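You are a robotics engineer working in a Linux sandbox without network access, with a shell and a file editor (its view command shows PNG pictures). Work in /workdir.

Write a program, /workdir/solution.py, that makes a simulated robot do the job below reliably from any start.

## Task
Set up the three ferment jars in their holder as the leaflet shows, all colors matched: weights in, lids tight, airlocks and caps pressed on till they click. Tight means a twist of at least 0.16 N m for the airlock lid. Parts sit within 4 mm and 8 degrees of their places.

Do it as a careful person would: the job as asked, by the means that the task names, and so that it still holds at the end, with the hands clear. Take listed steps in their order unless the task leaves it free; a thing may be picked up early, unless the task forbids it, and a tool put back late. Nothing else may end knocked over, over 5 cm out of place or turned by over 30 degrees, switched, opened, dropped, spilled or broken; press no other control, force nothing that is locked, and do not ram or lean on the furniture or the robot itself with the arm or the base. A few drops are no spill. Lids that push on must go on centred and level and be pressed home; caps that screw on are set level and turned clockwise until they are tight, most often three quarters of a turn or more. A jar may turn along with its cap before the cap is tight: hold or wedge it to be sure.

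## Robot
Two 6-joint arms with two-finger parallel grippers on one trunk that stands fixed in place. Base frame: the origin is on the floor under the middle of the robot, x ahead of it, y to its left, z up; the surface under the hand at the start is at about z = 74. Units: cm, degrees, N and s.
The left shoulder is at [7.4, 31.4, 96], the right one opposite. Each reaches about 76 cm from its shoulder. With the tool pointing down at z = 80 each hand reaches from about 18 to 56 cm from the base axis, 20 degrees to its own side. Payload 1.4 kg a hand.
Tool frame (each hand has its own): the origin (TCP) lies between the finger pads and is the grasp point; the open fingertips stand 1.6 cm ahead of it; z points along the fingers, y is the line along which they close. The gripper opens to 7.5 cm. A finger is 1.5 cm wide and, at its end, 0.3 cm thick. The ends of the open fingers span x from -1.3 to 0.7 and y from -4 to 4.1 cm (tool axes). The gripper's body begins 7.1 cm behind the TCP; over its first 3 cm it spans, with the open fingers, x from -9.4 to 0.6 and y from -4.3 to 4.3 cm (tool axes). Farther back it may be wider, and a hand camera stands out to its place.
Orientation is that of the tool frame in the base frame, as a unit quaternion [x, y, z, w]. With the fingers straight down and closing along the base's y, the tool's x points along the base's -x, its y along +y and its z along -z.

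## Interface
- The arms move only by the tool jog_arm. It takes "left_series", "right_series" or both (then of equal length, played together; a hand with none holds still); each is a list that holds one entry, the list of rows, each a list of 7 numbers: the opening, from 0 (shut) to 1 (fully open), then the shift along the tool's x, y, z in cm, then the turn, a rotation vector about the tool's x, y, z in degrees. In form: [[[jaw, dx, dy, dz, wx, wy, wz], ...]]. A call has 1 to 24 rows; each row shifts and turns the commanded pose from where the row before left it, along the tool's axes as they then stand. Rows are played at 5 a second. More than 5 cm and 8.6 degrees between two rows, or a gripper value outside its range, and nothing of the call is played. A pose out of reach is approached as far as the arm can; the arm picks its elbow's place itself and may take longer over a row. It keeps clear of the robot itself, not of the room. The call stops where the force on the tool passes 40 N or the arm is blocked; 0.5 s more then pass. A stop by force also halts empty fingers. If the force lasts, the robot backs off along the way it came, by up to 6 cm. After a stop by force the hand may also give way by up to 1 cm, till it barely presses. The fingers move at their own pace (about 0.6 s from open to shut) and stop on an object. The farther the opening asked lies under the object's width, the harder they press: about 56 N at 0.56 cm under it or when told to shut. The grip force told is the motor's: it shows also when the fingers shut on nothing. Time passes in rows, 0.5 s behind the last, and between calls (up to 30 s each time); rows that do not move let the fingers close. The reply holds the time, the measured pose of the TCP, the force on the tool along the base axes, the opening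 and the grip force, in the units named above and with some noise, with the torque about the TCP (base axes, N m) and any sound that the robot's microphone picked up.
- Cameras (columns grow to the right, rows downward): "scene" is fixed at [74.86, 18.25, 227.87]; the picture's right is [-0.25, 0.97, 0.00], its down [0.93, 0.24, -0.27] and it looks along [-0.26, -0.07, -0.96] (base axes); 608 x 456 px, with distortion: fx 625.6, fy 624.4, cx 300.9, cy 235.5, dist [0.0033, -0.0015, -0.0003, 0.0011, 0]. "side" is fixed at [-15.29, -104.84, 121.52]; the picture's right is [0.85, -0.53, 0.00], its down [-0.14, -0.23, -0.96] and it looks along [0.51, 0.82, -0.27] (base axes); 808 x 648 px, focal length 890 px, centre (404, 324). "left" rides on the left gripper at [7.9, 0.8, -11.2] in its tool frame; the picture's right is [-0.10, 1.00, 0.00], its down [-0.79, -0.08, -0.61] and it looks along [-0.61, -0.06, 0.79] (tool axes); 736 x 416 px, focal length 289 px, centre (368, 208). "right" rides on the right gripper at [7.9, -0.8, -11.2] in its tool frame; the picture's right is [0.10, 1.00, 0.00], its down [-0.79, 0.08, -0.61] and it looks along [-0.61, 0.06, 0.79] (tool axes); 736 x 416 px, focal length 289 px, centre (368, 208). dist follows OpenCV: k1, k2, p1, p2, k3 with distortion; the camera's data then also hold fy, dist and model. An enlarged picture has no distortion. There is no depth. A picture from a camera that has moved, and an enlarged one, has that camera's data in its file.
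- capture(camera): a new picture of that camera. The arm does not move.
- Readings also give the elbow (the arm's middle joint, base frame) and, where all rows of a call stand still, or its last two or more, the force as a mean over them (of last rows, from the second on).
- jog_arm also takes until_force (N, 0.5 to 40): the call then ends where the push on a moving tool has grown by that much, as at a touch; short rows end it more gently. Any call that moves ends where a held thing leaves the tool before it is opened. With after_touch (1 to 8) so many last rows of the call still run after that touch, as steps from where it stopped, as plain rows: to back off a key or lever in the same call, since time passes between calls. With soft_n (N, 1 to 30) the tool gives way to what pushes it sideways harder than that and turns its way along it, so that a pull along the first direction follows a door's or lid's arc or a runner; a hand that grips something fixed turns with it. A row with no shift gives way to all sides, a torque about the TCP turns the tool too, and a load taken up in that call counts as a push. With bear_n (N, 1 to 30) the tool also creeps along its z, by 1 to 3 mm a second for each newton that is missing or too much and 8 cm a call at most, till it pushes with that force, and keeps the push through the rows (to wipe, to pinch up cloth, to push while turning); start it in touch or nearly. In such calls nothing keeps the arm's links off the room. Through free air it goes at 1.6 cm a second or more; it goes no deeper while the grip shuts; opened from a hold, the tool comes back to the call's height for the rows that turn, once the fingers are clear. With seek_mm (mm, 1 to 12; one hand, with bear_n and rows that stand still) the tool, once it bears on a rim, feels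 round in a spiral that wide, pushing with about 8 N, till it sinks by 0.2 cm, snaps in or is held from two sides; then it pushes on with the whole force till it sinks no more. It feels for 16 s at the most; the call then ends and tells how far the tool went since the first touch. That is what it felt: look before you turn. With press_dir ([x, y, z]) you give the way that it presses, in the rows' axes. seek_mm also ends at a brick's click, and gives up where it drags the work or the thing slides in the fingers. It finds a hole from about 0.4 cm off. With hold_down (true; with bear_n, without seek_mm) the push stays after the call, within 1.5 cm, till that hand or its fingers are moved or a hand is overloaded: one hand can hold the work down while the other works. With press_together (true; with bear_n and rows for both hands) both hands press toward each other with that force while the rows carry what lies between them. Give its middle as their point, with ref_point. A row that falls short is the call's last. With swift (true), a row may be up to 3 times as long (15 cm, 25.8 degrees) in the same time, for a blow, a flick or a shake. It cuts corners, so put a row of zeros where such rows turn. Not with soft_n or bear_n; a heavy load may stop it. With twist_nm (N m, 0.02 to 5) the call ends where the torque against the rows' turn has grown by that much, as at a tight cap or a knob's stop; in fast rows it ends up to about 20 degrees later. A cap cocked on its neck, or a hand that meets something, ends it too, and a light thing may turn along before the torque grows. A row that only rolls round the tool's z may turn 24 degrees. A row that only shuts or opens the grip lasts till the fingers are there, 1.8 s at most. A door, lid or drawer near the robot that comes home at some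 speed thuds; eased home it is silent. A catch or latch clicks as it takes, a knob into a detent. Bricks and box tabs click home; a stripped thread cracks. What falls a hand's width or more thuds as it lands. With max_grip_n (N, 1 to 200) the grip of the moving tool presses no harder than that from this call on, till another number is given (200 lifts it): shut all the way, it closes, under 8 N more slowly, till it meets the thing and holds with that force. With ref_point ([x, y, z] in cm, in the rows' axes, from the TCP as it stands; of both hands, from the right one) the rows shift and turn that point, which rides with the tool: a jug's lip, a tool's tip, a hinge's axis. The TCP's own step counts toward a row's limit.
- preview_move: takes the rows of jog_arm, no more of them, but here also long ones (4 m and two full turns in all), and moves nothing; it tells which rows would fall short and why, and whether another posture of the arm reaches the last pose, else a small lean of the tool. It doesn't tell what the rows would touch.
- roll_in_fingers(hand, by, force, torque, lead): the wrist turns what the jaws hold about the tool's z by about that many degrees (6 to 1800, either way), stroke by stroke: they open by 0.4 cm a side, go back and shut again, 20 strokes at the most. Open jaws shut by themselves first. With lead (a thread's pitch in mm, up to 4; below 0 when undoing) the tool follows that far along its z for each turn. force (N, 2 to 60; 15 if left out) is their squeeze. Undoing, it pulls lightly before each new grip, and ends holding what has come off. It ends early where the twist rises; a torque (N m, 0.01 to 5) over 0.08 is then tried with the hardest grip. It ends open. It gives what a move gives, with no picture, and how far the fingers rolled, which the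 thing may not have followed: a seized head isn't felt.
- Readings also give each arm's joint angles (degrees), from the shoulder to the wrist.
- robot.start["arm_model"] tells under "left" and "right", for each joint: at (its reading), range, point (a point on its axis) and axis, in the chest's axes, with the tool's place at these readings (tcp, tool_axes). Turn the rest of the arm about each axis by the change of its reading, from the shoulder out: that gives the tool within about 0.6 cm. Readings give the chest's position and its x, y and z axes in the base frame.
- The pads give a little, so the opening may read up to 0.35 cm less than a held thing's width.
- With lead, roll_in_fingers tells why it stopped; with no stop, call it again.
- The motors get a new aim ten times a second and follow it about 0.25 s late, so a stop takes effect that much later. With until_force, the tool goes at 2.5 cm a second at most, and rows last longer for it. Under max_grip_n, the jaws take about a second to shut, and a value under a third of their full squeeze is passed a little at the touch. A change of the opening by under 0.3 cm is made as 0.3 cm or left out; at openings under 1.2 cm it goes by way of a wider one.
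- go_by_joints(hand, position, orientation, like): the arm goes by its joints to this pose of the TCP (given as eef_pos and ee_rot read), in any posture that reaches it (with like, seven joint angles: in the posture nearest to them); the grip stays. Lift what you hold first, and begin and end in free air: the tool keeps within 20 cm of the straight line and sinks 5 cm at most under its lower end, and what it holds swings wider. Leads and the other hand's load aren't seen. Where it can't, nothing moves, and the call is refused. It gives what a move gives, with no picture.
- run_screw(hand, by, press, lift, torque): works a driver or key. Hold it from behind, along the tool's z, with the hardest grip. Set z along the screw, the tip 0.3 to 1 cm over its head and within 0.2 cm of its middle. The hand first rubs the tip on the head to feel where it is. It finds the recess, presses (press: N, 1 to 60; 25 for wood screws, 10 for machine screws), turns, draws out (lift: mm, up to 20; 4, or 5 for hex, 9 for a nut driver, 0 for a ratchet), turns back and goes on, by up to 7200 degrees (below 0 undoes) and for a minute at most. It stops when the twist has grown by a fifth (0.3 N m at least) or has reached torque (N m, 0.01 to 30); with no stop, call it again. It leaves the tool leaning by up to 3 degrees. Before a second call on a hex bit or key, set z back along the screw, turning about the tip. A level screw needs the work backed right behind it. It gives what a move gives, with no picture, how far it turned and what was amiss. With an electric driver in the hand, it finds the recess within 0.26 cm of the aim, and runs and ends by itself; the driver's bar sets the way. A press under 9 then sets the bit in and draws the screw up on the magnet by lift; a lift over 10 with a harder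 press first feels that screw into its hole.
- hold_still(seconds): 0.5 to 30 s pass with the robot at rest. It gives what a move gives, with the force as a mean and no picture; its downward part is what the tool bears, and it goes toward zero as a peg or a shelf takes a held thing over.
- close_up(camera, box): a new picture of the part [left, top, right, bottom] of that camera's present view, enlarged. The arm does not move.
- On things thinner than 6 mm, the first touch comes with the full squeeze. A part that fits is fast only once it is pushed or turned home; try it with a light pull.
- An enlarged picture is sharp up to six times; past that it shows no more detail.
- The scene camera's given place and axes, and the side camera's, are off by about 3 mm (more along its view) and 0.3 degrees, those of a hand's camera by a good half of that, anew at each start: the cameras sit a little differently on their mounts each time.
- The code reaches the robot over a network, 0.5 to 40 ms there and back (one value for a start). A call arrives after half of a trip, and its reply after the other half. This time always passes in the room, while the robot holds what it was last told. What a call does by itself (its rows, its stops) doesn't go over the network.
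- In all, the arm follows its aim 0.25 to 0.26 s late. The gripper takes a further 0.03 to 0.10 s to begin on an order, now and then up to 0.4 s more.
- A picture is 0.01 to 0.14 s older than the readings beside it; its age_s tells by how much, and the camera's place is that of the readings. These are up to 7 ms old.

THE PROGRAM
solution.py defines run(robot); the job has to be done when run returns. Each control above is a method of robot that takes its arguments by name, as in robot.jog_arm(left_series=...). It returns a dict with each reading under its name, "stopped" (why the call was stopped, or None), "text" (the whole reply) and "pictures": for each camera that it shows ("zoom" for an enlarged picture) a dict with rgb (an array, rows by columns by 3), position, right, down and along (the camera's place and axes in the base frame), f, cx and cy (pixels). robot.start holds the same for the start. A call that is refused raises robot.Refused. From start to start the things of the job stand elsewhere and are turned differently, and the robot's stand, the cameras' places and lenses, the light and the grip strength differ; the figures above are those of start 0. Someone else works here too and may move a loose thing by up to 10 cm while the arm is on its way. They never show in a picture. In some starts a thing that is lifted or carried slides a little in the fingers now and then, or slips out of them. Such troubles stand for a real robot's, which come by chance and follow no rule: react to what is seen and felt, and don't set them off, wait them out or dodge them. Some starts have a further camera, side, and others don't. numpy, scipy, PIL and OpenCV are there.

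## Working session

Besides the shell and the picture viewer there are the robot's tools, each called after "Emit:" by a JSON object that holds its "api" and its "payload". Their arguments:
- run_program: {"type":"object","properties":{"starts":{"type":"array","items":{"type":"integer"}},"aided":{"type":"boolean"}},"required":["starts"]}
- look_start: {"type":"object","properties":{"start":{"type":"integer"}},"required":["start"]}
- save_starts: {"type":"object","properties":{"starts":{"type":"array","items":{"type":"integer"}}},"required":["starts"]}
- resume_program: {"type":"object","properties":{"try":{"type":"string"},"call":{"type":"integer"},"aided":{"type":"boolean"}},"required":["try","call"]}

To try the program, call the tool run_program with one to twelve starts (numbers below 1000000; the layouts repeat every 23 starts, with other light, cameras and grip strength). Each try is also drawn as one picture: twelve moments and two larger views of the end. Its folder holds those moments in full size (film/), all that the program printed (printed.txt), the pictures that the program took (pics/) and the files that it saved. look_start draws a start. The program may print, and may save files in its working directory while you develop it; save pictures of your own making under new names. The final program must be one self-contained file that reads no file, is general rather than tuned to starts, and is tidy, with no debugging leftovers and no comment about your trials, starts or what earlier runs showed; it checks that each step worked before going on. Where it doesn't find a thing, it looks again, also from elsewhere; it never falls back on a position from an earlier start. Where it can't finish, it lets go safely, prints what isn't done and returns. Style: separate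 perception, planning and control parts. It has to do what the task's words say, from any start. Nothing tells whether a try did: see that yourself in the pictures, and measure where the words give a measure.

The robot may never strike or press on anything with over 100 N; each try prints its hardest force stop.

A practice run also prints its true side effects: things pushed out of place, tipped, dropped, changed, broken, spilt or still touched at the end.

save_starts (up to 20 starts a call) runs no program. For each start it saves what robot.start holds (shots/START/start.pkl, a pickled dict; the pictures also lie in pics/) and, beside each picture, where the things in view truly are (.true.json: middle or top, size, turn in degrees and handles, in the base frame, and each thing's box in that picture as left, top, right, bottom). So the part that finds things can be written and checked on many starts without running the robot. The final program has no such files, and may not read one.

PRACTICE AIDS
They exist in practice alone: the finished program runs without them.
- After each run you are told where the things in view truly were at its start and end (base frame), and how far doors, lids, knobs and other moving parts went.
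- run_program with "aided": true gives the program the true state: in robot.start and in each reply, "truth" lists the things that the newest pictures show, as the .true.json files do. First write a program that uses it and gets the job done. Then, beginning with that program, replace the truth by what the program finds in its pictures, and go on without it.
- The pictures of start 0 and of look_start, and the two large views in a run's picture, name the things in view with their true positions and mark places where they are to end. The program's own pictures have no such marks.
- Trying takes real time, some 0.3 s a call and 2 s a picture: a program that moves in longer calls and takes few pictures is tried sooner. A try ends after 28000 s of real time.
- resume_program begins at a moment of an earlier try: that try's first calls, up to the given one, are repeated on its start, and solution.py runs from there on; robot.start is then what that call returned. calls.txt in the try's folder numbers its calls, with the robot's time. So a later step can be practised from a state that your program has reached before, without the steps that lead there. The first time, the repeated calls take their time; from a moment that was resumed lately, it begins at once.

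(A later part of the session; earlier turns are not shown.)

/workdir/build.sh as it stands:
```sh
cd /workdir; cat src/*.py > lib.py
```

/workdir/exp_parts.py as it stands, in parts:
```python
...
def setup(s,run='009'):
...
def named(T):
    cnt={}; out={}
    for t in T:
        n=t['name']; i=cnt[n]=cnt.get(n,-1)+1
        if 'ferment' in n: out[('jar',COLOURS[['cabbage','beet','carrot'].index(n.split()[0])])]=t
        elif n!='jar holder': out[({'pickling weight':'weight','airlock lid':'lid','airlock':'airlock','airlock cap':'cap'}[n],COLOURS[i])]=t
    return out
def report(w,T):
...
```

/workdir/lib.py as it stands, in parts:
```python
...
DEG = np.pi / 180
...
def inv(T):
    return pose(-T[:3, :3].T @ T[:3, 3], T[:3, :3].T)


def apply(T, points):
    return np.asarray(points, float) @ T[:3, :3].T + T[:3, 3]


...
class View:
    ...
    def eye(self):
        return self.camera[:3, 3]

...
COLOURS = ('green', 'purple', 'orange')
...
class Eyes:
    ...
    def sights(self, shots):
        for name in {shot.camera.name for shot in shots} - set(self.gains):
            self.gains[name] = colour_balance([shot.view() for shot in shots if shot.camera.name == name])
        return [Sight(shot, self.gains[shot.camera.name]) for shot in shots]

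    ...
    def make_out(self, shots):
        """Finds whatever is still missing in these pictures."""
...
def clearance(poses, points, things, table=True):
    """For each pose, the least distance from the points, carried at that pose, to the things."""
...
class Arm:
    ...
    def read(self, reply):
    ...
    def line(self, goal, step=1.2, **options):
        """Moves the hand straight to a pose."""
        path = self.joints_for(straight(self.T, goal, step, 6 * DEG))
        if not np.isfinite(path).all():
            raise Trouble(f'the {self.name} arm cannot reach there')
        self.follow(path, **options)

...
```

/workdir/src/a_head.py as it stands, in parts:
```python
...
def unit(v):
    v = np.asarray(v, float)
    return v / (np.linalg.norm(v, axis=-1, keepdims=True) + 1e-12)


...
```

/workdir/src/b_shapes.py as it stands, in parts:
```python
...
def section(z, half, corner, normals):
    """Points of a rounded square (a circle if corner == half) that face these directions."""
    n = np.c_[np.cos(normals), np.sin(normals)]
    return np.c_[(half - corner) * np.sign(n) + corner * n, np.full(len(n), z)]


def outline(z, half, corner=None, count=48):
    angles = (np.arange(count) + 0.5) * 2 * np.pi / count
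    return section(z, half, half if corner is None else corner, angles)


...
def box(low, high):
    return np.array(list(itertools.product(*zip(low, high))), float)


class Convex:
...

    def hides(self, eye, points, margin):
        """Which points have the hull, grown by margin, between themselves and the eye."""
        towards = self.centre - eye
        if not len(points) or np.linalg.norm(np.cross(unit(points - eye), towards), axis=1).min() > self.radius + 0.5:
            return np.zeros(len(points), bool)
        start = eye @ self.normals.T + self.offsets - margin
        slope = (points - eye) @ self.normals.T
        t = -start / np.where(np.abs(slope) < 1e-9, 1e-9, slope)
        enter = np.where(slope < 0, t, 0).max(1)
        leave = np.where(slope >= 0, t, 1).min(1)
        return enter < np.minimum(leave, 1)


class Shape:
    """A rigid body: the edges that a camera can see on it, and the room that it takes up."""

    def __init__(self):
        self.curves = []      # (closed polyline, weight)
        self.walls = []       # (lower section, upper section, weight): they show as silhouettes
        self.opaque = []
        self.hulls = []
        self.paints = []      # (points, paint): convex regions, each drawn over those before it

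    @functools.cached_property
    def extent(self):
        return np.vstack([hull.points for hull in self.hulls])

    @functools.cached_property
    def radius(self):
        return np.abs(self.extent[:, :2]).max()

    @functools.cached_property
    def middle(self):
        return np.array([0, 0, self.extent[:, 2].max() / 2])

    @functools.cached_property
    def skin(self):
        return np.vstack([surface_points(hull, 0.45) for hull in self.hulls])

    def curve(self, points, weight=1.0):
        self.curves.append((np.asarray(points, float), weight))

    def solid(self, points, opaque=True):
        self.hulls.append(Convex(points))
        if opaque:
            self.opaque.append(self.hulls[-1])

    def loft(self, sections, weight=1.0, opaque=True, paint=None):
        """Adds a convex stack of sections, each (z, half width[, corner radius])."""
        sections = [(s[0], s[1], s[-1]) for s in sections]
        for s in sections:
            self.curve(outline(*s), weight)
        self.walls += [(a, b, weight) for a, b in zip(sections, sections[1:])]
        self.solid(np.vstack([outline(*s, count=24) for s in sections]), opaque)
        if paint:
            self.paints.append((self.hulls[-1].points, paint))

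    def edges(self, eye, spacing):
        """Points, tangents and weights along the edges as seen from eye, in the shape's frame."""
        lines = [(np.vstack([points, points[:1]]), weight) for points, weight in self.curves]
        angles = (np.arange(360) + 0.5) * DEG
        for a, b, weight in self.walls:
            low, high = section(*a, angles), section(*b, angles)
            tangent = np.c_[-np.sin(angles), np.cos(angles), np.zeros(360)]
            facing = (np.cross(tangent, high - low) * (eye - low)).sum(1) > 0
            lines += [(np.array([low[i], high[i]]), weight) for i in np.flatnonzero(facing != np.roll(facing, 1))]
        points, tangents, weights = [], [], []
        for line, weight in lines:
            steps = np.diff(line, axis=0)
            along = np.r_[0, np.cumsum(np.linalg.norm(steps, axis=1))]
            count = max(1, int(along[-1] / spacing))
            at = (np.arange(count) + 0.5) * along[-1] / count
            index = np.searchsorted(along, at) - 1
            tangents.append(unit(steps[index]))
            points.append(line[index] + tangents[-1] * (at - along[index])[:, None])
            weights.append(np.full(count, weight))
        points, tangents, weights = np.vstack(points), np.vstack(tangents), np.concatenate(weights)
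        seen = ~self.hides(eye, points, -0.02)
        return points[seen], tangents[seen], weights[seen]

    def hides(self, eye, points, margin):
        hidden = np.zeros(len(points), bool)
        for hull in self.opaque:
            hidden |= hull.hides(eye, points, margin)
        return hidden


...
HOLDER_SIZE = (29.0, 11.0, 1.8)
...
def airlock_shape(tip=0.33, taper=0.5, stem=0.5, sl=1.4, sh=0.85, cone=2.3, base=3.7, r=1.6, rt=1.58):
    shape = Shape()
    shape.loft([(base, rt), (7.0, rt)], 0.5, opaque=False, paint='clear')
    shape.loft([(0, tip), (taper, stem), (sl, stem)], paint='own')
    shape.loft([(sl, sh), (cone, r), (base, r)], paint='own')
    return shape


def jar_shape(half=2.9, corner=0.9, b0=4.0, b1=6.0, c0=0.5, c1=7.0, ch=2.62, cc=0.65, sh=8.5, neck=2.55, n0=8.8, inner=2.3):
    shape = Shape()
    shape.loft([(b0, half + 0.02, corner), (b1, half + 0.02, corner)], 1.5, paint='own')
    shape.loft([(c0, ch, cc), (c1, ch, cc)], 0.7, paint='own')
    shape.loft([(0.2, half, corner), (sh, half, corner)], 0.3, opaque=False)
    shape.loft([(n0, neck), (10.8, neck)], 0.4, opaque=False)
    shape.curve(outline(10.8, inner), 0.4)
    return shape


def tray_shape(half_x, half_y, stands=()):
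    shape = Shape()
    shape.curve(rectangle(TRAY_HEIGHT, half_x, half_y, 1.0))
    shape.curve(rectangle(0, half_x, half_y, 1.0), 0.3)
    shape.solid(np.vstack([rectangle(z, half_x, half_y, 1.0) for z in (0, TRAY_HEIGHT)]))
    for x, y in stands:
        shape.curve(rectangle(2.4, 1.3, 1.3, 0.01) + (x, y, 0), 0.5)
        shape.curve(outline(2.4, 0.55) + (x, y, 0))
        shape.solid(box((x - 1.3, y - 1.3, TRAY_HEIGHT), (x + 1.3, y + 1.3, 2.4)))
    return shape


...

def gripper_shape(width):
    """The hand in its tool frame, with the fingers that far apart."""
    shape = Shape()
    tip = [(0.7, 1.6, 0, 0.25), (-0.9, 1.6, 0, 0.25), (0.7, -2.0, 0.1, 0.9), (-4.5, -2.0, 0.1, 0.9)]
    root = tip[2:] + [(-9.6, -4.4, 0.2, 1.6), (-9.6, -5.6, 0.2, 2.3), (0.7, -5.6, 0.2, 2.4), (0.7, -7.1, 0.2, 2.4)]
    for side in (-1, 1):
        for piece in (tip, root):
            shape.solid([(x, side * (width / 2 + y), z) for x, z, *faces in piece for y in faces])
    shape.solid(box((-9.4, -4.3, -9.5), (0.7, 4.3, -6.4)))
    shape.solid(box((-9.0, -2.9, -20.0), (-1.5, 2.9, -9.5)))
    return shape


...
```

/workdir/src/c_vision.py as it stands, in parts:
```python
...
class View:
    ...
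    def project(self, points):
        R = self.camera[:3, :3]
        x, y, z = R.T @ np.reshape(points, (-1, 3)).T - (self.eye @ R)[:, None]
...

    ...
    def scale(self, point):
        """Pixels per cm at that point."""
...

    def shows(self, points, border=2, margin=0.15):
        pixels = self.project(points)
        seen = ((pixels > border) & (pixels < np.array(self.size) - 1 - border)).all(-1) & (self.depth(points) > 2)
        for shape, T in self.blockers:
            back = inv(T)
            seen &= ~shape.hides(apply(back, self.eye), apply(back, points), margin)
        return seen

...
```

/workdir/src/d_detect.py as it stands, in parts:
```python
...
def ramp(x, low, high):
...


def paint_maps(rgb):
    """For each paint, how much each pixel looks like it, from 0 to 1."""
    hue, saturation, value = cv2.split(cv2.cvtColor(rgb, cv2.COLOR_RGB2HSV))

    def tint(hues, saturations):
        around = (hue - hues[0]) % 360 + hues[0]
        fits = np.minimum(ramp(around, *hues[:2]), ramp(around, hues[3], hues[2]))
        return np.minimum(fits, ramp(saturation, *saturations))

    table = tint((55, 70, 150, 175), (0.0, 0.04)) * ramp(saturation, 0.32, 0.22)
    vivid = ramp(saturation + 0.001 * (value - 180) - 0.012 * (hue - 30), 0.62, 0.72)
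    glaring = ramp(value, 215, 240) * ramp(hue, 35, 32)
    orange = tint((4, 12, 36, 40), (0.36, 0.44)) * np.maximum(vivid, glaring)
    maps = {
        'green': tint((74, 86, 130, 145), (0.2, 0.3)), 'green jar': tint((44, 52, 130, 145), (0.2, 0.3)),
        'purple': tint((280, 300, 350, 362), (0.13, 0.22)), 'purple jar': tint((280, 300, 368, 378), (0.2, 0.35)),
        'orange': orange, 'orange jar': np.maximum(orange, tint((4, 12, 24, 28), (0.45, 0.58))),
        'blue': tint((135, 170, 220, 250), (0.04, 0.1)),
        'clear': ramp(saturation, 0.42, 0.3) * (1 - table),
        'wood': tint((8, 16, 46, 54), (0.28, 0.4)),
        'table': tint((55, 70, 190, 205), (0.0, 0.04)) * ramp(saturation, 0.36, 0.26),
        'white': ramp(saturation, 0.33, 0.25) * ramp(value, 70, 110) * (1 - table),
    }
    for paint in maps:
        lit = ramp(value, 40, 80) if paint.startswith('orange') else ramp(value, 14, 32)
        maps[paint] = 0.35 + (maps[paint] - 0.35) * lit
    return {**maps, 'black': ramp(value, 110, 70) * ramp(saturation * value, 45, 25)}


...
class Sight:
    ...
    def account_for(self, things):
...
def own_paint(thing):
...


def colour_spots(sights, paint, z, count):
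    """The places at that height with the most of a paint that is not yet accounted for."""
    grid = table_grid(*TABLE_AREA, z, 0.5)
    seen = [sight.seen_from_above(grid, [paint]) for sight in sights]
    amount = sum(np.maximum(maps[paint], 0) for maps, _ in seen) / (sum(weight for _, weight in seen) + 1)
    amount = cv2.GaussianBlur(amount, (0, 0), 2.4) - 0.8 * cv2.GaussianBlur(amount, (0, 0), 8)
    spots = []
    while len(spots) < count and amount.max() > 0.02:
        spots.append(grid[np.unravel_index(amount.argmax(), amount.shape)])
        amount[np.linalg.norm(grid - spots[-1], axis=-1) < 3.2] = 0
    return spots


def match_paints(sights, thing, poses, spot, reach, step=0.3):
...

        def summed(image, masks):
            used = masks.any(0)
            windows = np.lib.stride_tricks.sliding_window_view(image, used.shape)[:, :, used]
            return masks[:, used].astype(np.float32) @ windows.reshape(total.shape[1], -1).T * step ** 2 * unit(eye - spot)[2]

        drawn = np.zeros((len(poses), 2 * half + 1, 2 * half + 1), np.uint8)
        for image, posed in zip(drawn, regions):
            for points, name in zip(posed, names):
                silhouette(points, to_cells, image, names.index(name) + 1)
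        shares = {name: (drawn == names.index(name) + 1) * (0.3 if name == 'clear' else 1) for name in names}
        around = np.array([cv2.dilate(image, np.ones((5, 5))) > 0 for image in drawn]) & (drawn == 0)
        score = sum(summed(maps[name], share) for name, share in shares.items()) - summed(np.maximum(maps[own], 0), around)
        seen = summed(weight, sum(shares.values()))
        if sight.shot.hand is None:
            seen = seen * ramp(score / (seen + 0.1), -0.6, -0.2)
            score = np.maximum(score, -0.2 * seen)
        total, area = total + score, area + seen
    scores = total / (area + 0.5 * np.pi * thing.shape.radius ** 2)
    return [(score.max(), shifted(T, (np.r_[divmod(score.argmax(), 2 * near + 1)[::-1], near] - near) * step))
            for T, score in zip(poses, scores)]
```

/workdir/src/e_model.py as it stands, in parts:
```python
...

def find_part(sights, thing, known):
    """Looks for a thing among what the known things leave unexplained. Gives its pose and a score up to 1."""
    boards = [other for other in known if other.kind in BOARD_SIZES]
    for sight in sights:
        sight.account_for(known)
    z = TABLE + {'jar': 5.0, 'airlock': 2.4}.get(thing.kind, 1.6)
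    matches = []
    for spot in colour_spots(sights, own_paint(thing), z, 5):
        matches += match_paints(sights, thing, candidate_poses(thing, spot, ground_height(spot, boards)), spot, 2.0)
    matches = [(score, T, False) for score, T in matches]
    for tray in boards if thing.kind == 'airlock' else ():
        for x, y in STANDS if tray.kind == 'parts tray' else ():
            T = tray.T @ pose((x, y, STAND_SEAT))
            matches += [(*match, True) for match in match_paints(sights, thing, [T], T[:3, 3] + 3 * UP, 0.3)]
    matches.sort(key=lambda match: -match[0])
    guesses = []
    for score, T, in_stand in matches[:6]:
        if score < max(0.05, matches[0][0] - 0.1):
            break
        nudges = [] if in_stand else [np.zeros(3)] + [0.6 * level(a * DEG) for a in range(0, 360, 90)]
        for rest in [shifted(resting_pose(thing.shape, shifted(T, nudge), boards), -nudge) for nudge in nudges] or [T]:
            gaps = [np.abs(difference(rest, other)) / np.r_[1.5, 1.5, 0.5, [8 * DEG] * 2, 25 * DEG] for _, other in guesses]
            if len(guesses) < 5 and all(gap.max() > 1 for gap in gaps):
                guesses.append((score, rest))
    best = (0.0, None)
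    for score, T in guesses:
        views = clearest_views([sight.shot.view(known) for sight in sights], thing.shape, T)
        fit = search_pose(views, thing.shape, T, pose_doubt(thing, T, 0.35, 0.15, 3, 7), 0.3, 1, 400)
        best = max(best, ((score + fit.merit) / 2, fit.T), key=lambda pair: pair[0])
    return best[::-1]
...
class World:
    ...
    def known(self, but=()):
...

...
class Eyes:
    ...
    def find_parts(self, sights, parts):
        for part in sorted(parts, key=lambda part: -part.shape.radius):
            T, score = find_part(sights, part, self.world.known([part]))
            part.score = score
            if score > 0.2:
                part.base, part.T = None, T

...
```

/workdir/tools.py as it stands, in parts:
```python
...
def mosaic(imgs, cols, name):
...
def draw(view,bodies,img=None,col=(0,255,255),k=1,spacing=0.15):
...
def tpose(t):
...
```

View /workdir/tmp/b.png

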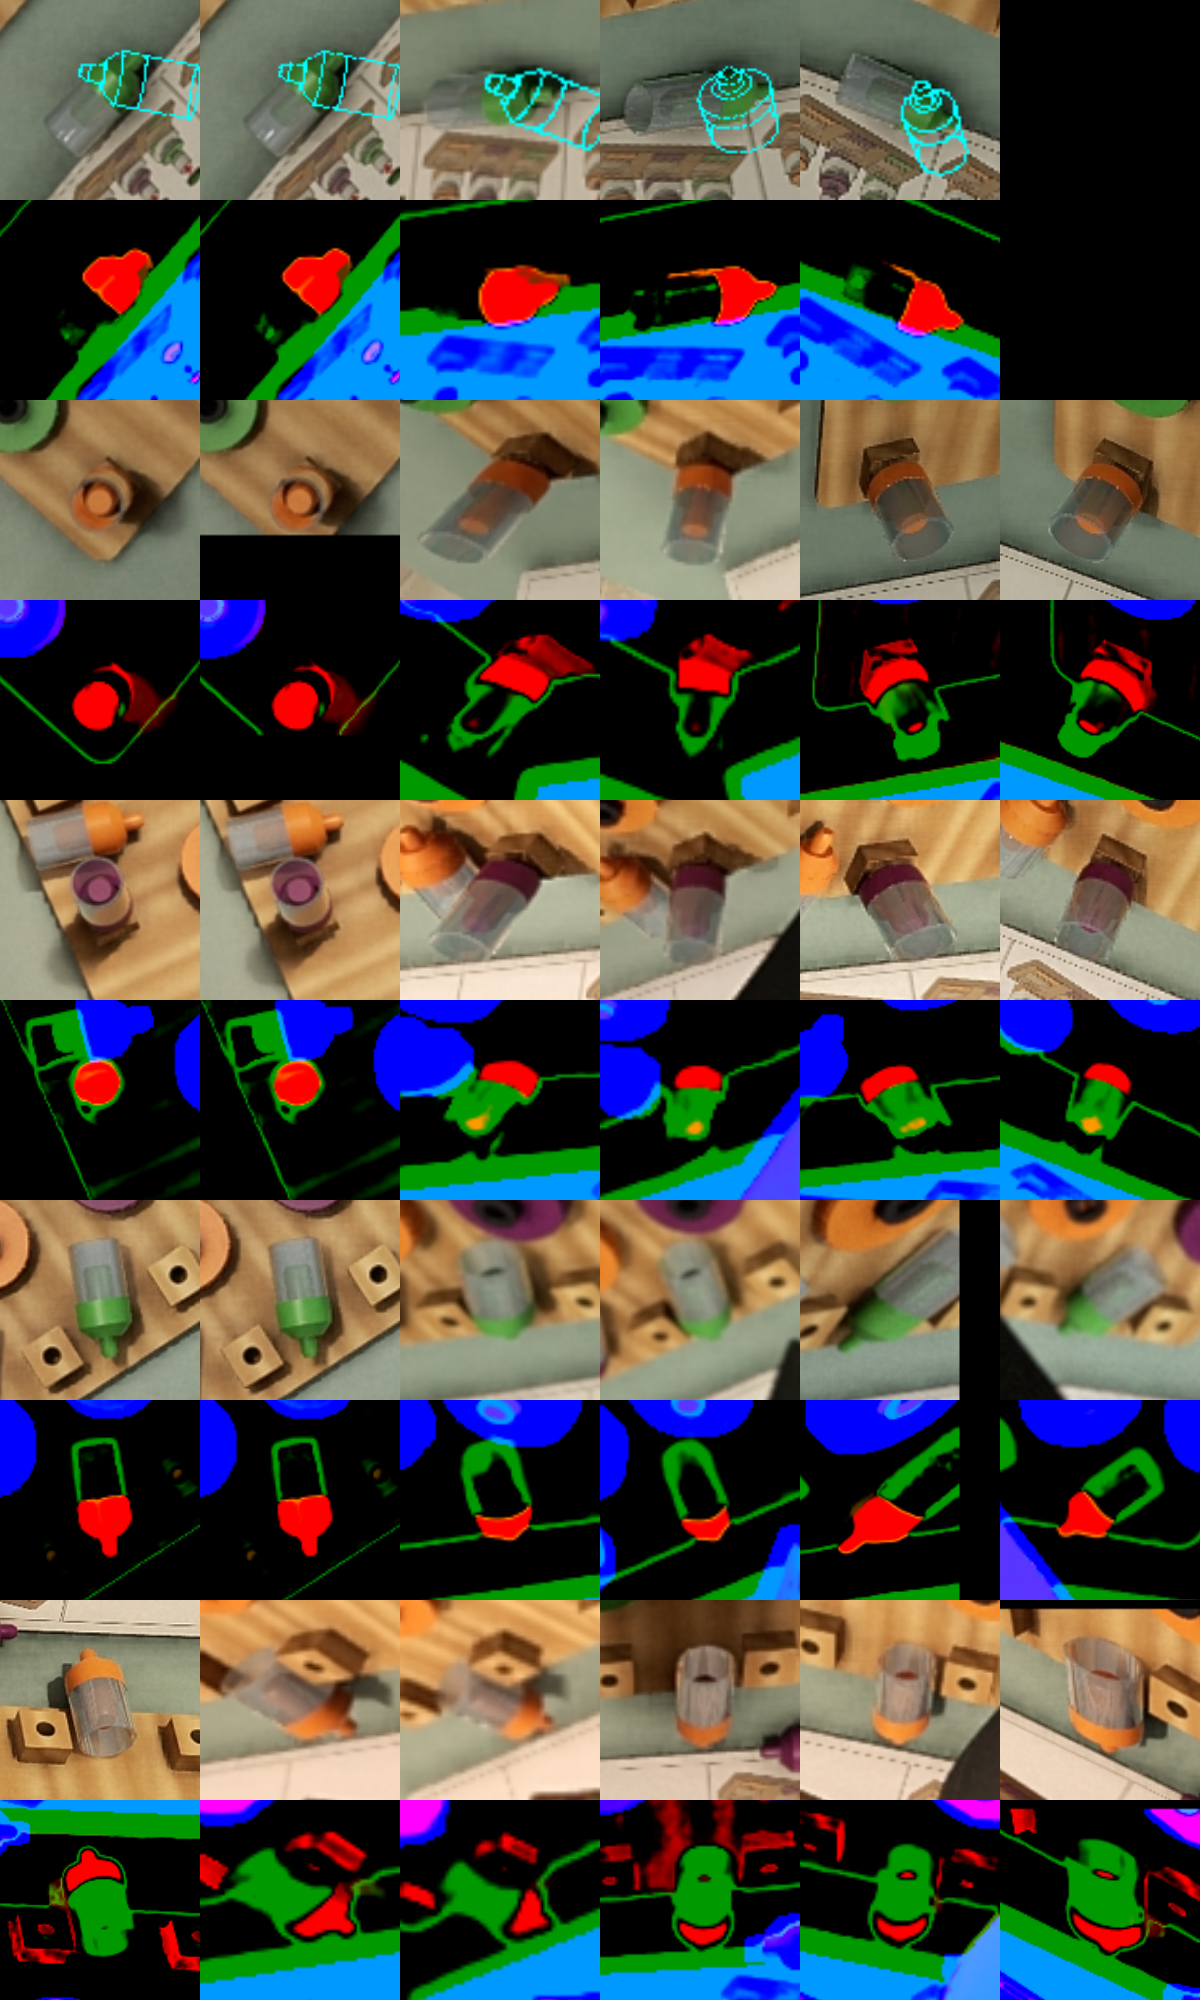

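```bash
cd /workdir && python3 - <<'E'
s=open('src/b_shapes.py').read()
s=s.replace("    shape.loft([(base, rt), (7.0, rt)], 0.5, opaque=False, paint='clear')","    shape.loft([(base, rt), (7.0, rt)], 0.7, paint='clear')")
s=s.replace("(x + 1.3, y + 1.3, 2.4)))\n","(x + 1.3, y + 1.3, 2.4)))\n        shape.paints.append((shape.hulls[-1].points, 'wood'))\n")
s=s.replace("# (points, paint): convex regions, each drawn over those before it","# (points, paint): convex regions of one colour")
open('src/b_shapes.py','w').write(s)
s=open('src/d_detect.py').read()
s=s.replace('''    def tint(hues, saturations):''','''    pale = saturation - 0.28 * ramp(value, 130, 45)

    def tint(hues, saturations, saturation=saturation):''').replace("cv2.COLOR_RGB2HSV))\n\n    pale","cv2.COLOR_RGB2HSV))\n    pale")
s=s.replace("(0.2, 0.3)), 'green jar': tint((44, 52, 130, 145), (0.2, 0.3)),","(0.2, 0.3), pale), 'green jar': tint((44, 52, 130, 145), (0.18, 0.28), pale),")
s=s.replace("ramp(saturation, 0.32, 0.22)","ramp(pale, 0.3, 0.2)").replace("ramp(saturation, 0.36, 0.26)","ramp(pale, 0.34, 0.24)")
s=s.replace("'clear': ramp(saturation, 0.42, 0.3) * (1 - table),","'clear': ramp(saturation, 0.45, 0.33) * (1 - 0.6 * table * ramp(saturation, 0.05, 0.1)),")
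s=s.replace('''            for points, name in zip(posed, names):
''','''            for points, name in sorted(zip(posed, names), key=lambda pair: -np.linalg.norm(pair[0].mean(0) - eye)):
''')
s=s.replace("(0.3 if name == 'clear' else 1)","(0.4 if name == 'clear' else 1)")
s=s.replace("def colour_spots(sights, paint, z, count):","def colour_spots(sights, paint, z, count, holder):")
s=s.replace('''    amount = cv2.GaussianBlur(amount, (0, 0), 2.4)''','''    if paint.startswith('orange') and holder.local is not None:
        amount[(np.abs(apply(inv(holder.T), grid)[..., :2]) < np.array(HOLDER_SIZE[:2]) / 2 + 1).all(-1)] *= 0.3
    amount = cv2.GaussianBlur(amount, (0, 0), 2.4)''')
open('src/d_detect.py','w').write(s)
s=open('src/e_model.py').read()
s=s.replace("def find_part(sights, thing, known):","def find_part(sights, thing, world):").replace('''    boards = [other for other in known if''','''    known = world.known([thing])
    boards = [other for other in known if''').replace("z, 5):","z, 5, world.holder):").replace("find_part(sights, part, self.world.known([part]))","find_part(sights, part, self.world)")
s=s.replace('''    matches = [(score, T, False) for score, T in matches]
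''','''    solid = [other for other in known if other not in boards]
    room = clearance(np.array([T for _, T in matches] + [np.eye(4)]), thing.shape.extent[::4], solid, False)
    matches = [(score + 0.3 * min(0, spare + 0.6), T, False) for (score, T), spare in zip(matches, room)]
''').replace("matches[:6]:","matches[:10]:").replace("max(0.05, matches[0][0] - 0.1)","max(0.0, matches[0][0] - 0.12)")
s=s.replace("[1.5, 1.5, 0.5, [8 * DEG] * 2, 25 * DEG]","[1.5, 1.5, 0.5, [8 * DEG] * 2, 20 * DEG]")
s=s.replace('''    known = world.known([thing])
''','''    known = world.known([thing])
''')
open('src/e_model.py','w').write(s)
E
sh build.sh; rm -f tmp/w*.pkl; python3 exp_parts.py 23 24 25 27 > /tmp/o1 & python3 exp_parts.py 28 29 32 > /tmp/o2; wait; cat /tmp/o1 /tmp/o2;  python3 -m cProfile -s cumtime exp_parts.py 33 | cut -c1-130 | head -48
```

```text
23 [-0.58 -0.13 -0.09] [array([ 48.36, -16.46]), array([48.32, 44.19])] [20.45 -0.4 ] t=35.4
   green jar NONE 0.00 j0.37 j0.42 w0.42 w0.37 w0.32 l0.54 l0.54 l0.48 a0.50 a0.47 a0.32 c0.56 c0.57 c0.59
24 [-0.23 -0.59  0.02] [array([ 53.69, -17.05]), array([53.8 , 43.67])] [20.28 -3.42] t=33.2
   j0.37 j0.32 j0.48 w0.39 w0.36 weight NONE 0.00 l0.53 l0.58 l0.52 a0.50 a0.47 a0.53 c0.51 c0.52 c0.62
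25 [-0.02  0.01 -0.59] [array([ 53.86, -31.39]), array([53.9, 29.4])] [17.68 -2.81] t=31.3
   j0.32 j0.35 j0.52 w0.34 w0.32 w0.31 l0.50 l0.49 l0.53 a0.45 a0.55 a0.43(orange 0.7/4/-4) c0.53 c0.49 c0.62
27 [-0.16 -0.05 -0.29] [array([ 53.6 , -16.42]), array([52.63, 43.88])] [18.96 -6.9 ] t=27.0
   j0.37 j0.37 j0.49 w0.45 w0.43 w0.39 l0.50 l0.55 l0.50 a0.52 a0.56 a0.61 c0.56 c0.51 c0.51
28 [ 0.58 -0.13 -0.09] [array([ 49.49, -11.51]), array([49.48, 49.38])] [17.14  3.52] t=42.9
   j0.43 j0.33 j0.39 w0.37 w0.32 w0.31 l0.54 l0.55 l0.52 a0.43 a0.55(purple 0.2/-6/-1) a0.49 c0.54 c0.55 c0.49
29 [-0.23 -0.55  0.33] [array([ 53.21, -16.65]), array([53.67, 43.76])] [ 18.71 -13.59] t=32.0
   j0.31(green 0.5/-2/10) j0.39 j0.43 w0.44 w0.39 w0.37 l0.52 l0.56 l0.54 a0.48 a0.54(purple 0.6/-5/1) a0.42 c0.52 c0.56 c0.59
32 [-0.23 -0.21 -0.2 ] [array([ 53.47, -18.34]), array([53.72, 44.14])] [14.96 -1.52] t=35.6
   j0.32 j0.37 j0.46 w0.42 w0.40 w0.39 l0.43 l0.61 l0.39 a0.47 a0.52 a0.34 c0.50 c0.48 c0.62
33 [-0.03 -0.09  0.26] [array([ 48.91, -31.56]), array([48.62, 30.08])] [18.8  -9.53] t=30.8
   j0.41 j0.40 j0.46(orange 0.5/-7/-5) w0.45 w0.44 w0.42 l0.53 l0.51 l0.54 a0.44 a0.60 a0.52 c0.51 c0.55 c0.55
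         7420306 function calls (7398523 primitive calls) in 36.083 seconds

   Ordered by: cumulative time

   ncalls  tottime  percall  cumtime  percall filename:lineno(function)
    530/1    0.017    0.000   36.109   36.109 {built-in method builtins.exec}
        1    0.001    0.001   36.109   36.109 exp_parts.py:1(<module>)
        1    0.000    0.000   30.835   30.835 lib.py:1070(make_out)
        1    0.001    0.001   20.454   20.454 lib.py:1063(find_parts)
       15    0.028    0.002   20.452    1.363 lib.py:909(find_part)
      102    0.876    0.009   16.962    0.166 lib.py:516(search_pose)
      113    0.086    0.001   11.665    0.103 lib.py:492(fit_pose)
      941    0.174    0.000   10.794    0.011 lib.py:410(seen_edges)
      912    0.007    0.000    8.547    0.009 lib.py:498(<genexpr>)
      597    0.027    0.000    8.540    0.014 lib.py:469(__init__)
     9677    0.136    0.000    7.160    0.001 lib.py:211(hides)
    26432    1.592    0.000    7.008    0.000 lib.py:131(hides)
     1298    0.171    0.000    6.571    0.005 lib.py:388(shows)
      941    0.981    0.001    5.493    0.006 lib.py:188(edges)
7349/5228    0.165    0.000    5.330    0.001 {built-in method builtins.sum}
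        1    0.000    0.000    4.603    4.603 lib.py:1022(find_boards)
    36544    1.471    0.000    4.507    0.000 numeric.py:1556(cross)
        1    0.003    0.003    3.834    3.834 lib.py:1004(calibrate)
       72    0.009    0.000    3.537    0.049 __init__.py:1(<module>)
        1    0.000    0.000    3.274    3.274 lib.py:1041(tell_trays_apart)
       64    0.002    0.000    3.137    0.049 lib.py:1048(<genexpr>)
       79    0.198    0.003    3.120    0.039 lib.py:700(match_paints)
   159696    3.071    0.000    3.071    0.000 {method 'reduce' of 'numpy.ufunc' objects}
   109770    0.755    0.000    2.688    0.000 numeric.py:1482(moveaxis)
    88689    1.020    0.000    2.412    0.000 _linalg.py:2623(norm)
      861    0.378    0.000    2.382    0.003 lib.py:625(seen_from_above)
     3648    0.012    0.000    1.987    0.001 lib.py:502(<genexpr>)
     9878    1.410    0.000    1.983    0.000 lib.py:369(project)
     2388    0.421    0.000    1.975    0.001 lib.py:481(pull)
       39    0.008    0.000    1.894    0.049 lib.py:944(clearest_views)
        6    0.515    0.086    1.890    0.315 tools.py:32(draw)
    39787    0.636    0.000    1.866    0.000 lib.py:22(unit)
        1    0.002    0.002    1.687    1.687 tools.py:11(mosaic)
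        1    0.000    0.000    1.679    1.679 Image.py:2592(save)
        1    0.000    0.000    1.655    1.655 PngImagePlugin.py:1328(_save)
        1    0.000    0.000    1.655    1.655 ImageFile.py:644(_save)
        1    0.001    0.001    1.655    1.655 ImageFile.py:672(_encode_tile)
       40    1.643    0.041    1.643    0.041 {method 'encode' of 'ImagingEncoder' objects}
        4    0.076    0.019    1.620    0.405 lib.py:643(find_flat)
     4255    0.036    0.000    1.620    0.000 lib.py:405(sample)
   222657    1.080    0.000    1.609    0.000 numeric.py:1420(normalize_axis_tuple)
```

```bash
cd /workdir && python3 - <<'E'
s=open('src/b_shapes.py').read()
i=s.index("    def hides(self, eye, points, margin):\n        \"\"\"Which"); j=s.index('class Shape')
s=s[:i]+'''    def hides(self, eye, points, margin):
        """Which points have the hull, grown by margin, between themselves and the eye."""
        rays, towards = points - eye, self.centre - eye
        hidden = (rays @ towards) ** 2 > (towards @ towards - (self.radius + 0.5) ** 2) * (rays * rays).sum(1)
        if hidden.any():
            start = self.normals @ eye + self.offsets - margin
            slope = self.normals @ rays[hidden].T + 1e-9
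            t = -start[:, None] / slope
            hidden[hidden] = np.where(slope < 0, t, 0).max(0) < np.where(slope > 0, t, 1).min(0).clip(max=1)
        return hidden


def along_line(line, weight, spacing):
    """Rows of point, tangent and weight, evenly spaced along a polyline."""
    steps = np.diff(line, axis=0)
    lengths = np.sqrt((steps * steps).sum(1))
    along = np.cumsum(lengths) - lengths
    count = max(1, int(lengths.sum() / spacing))
    at = (np.arange(count) + 0.5) * lengths.sum() / count
    index = np.searchsorted(along, at) - 1
    tangents = steps[index] / lengths[index, None]
    return np.column_stack([line[index] + tangents * (at - along[index])[:, None], tangents, np.full(count, weight)])


'''+s[j:]
i=s.index("    def edges(self"); j=s.index("    def hides(self, eye, points, margin):\n        hidden")
s=s[:i]+'''    @functools.cache
    def creases(self, spacing):
        return np.vstack([along_line(np.vstack([line, line[:1]]), weight, spacing) for line, weight in self.curves])

    def edges(self, eye, spacing):
        """Points, tangents and weights along the edges as seen from eye, in the shape's frame."""
        rows = [self.creases(spacing)]
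        for low, high, normals, weight in self.walls:
            facing = (normals * (eye - low)).sum(1) > 0
            rows += [along_line(np.array([low[i], high[i]]), weight, spacing) for i in np.flatnonzero(facing != np.roll(facing, 1))]
        rows = np.vstack(rows)
        rows = rows[~self.hides(eye, rows[:, :3], -0.02)]
        return rows[:, :3], rows[:, 3:6], rows[:, 6]

'''+s[j:]
s=s.replace("        self.walls += [(a, b, weight) for a, b in zip(sections, sections[1:])]\n",'''        angles = (np.arange(360) + 0.5) * DEG
        rims = [section(*s, angles) for s in sections]
        around = np.c_[-np.sin(angles), np.cos(angles), np.zeros(360)]
        self.walls += [(low, high, np.cross(around, high - low), weight) for low, high in zip(rims, rims[1:])]
''').replace("(lower section, upper section, weight)","(lower rim, upper rim, normals, weight)")
s=s.replace("cc)], 0.7, paint='own')","cc)], 0.7)\n    shape.paints.append((np.vstack([outline(z, ch, cc, 16) for z in (b0, c1)]), 'own'))")
s=s.replace('''    shape.solid(box((-9.4''','''    shape.solid(box((-9.4''').replace("def gripper_shape(width):","@functools.lru_cache(64)\ndef gripper_shape(width):")
open('src/b_shapes.py','w').write(s)
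s=open('src/c_vision.py').read()
s=s.replace('''        for shape, T in self.blockers:
            back = inv(T)
            seen &= ~shape.hides(apply(back, self.eye), apply(back, points), margin)
''','''        rays = unit(points - self.eye)
        for shape, T in self.blockers:
            towards = T[:3, 3] - self.eye
            if ((rays @ towards) ** 2 > towards @ towards - (shape.reach + 0.5) ** 2).any():
                seen &= ~shape.hides(-towards @ T[:3, :3], (points - T[:3, 3]) @ T[:3, :3], margin)
''')
open('src/c_vision.py','w').write(s)
s=open('src/b_shapes.py').read()
s=s.replace('''    @functools.cached_property
    def middle''','''    @functools.cached_property
    def reach(self):
        return np.linalg.norm(self.extent, axis=1).max()

    @functools.cached_property
    def middle''')
open('src/b_shapes.py','w').write(s)
s=open('src/a_head.py').read()
s=s.replace("np.linalg.norm(v, axis=-1, keepdims=True) + 1e-12","np.sqrt((v * v).sum(-1, keepdims=True)) + 1e-12")
open('src/a_head.py','w').write(s)
s=open('src/d_detect.py').read()
s=s.replace("- summed(np.maximum(maps[own], 0), around)","- 0.7 * summed(np.maximum(maps[own], 0), around)").replace("0.5 * np.pi * thing.shape.radius ** 2","0.3 * np.pi * thing.shape.radius ** 2")
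open('src/d_detect.py','w').write(s)
E
sh build.sh; cat > /tmp/m.py <<'E'
import sys; sys.path.insert(0,'/workdir')
from exp_parts import *
ims=[]
for s,kind,i in ((23,'jar',0),(29,'jar',0),(33,'jar',2),(24,'weight',2),(25,'weight',2)):
    w,eyes,shots,T=setup(s); t0=time.time(); eyes.make_out(shots); print(time.time()-t0,report(w,T))
    th=w.parts[kind][i]; t=named(T)[(kind,COLOURS[i])]
    if kind=='weight': t=max([v for k,v in named(T).items() if k[0]==kind],key=lambda t:min(np.linalg.norm(t['centre']-o.T[:3,3]) for o in w.parts[kind][:2]))
    c=apply(w.holder.T@inv(tpose(T[0])),t['centre']); col=own_paint(th)
    S=eyes.sights(shots)
    for x in S: x.account_for(w.known([th]))
    print(s,col,c,[p[:2] for p in colour_spots(S,col,76.4,6,w.holder)])
    n=0
    for x in S:
        v=x.view
        if not v.shows(c[None])[0] or n==6: continue
        n+=1; u=v.project(c); r=v.scale(c)*(8 if kind=='jar' else 5); M=np.array([[100/r,0,100-u[0]*100/r],[0,100/r,100-u[1]*100/r]])
        P=x.paints; im=np.dstack([P[col],P['clear']*.0,1-x.open])*255
        a=draw(v,[(th.shape,th.T)] if th.T is not None else [],spacing=.5)
        ims.append(np.vstack([cv2.warpAffine(a,M,(200,200)),cv2.warpAffine(im.astype('u1'),M,(200,200))]))
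    ims+=[ims[0]*0]*(6-n)
mosaic(ims,6,'tmp/b.png')
E
python3 /tmp/m.py
```

```text
18.103623390197754 j0.29 j0.41 j0.48 w0.43 w0.37 w0.33 l0.55 l0.55 l0.48 a0.51 a0.47 a0.32 c0.57 c0.58 c0.60
23 green jar [55.67 45.05 80.2 ] [array([56. , 47.5]), array([58., 45.]), array([61.5, 47.5]), array([54.5, 44.5]), array([64. , 45.5]), array([53.5, 49.5])]
20.45040225982666 j0.45 j0.47 j0.43 w0.44 w0.40 w0.38 l0.52 l0.57 l0.55 a0.49 a0.54(purple 0.6/-5/1) a0.44 c0.53 c0.57 c0.60
29 green jar [65.59 43.81 79.9 ] [array([66., 45.]), array([68. , 47.5]), array([68.5, 43. ]), array([64. , 42.5]), array([63.5, 47. ]), array([73.5, 47.5])]
20.682129383087158 j0.49 j0.45 j0.47(orange 0.3/-9/-1) w0.46 w0.45 w0.43 l0.55 l0.52 l0.55 a0.45 a0.61 a0.53 c0.57 c0.60 c0.54
33 orange jar [60.3  39.71 80.  ] [array([59.5, 39. ]), array([62., 41.]), array([65.5, 41.5]), array([64. , 38.5]), array([68.5, 40. ]), array([57., 41.])]
20.567861080169678 j0.50 j0.42 j0.50 w0.40 w0.37 weight NONE 0.00 l0.54 l0.59 l0.54 a0.50 a0.48 a0.54 c0.52 c0.53 c0.64
24 blue [51.66 37.6  76.2 ] [array([51. , 37.5]), array([53.5, 39.5]), array([ 43.5, -46.5]), array([ 44., -50.])]
19.6307954788208 j0.50 j0.48 j0.54 w0.35 w0.33 w0.32 l0.51 l0.50 l0.55 a0.45 a0.57 a0.44(orange 0.7/4/-4) c0.54 c0.50 c0.63
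25 blue [51.86 23.21 76.2 ] [array([51., 23.]), array([53. , 25.5]), array([53. , 20.5])]
```

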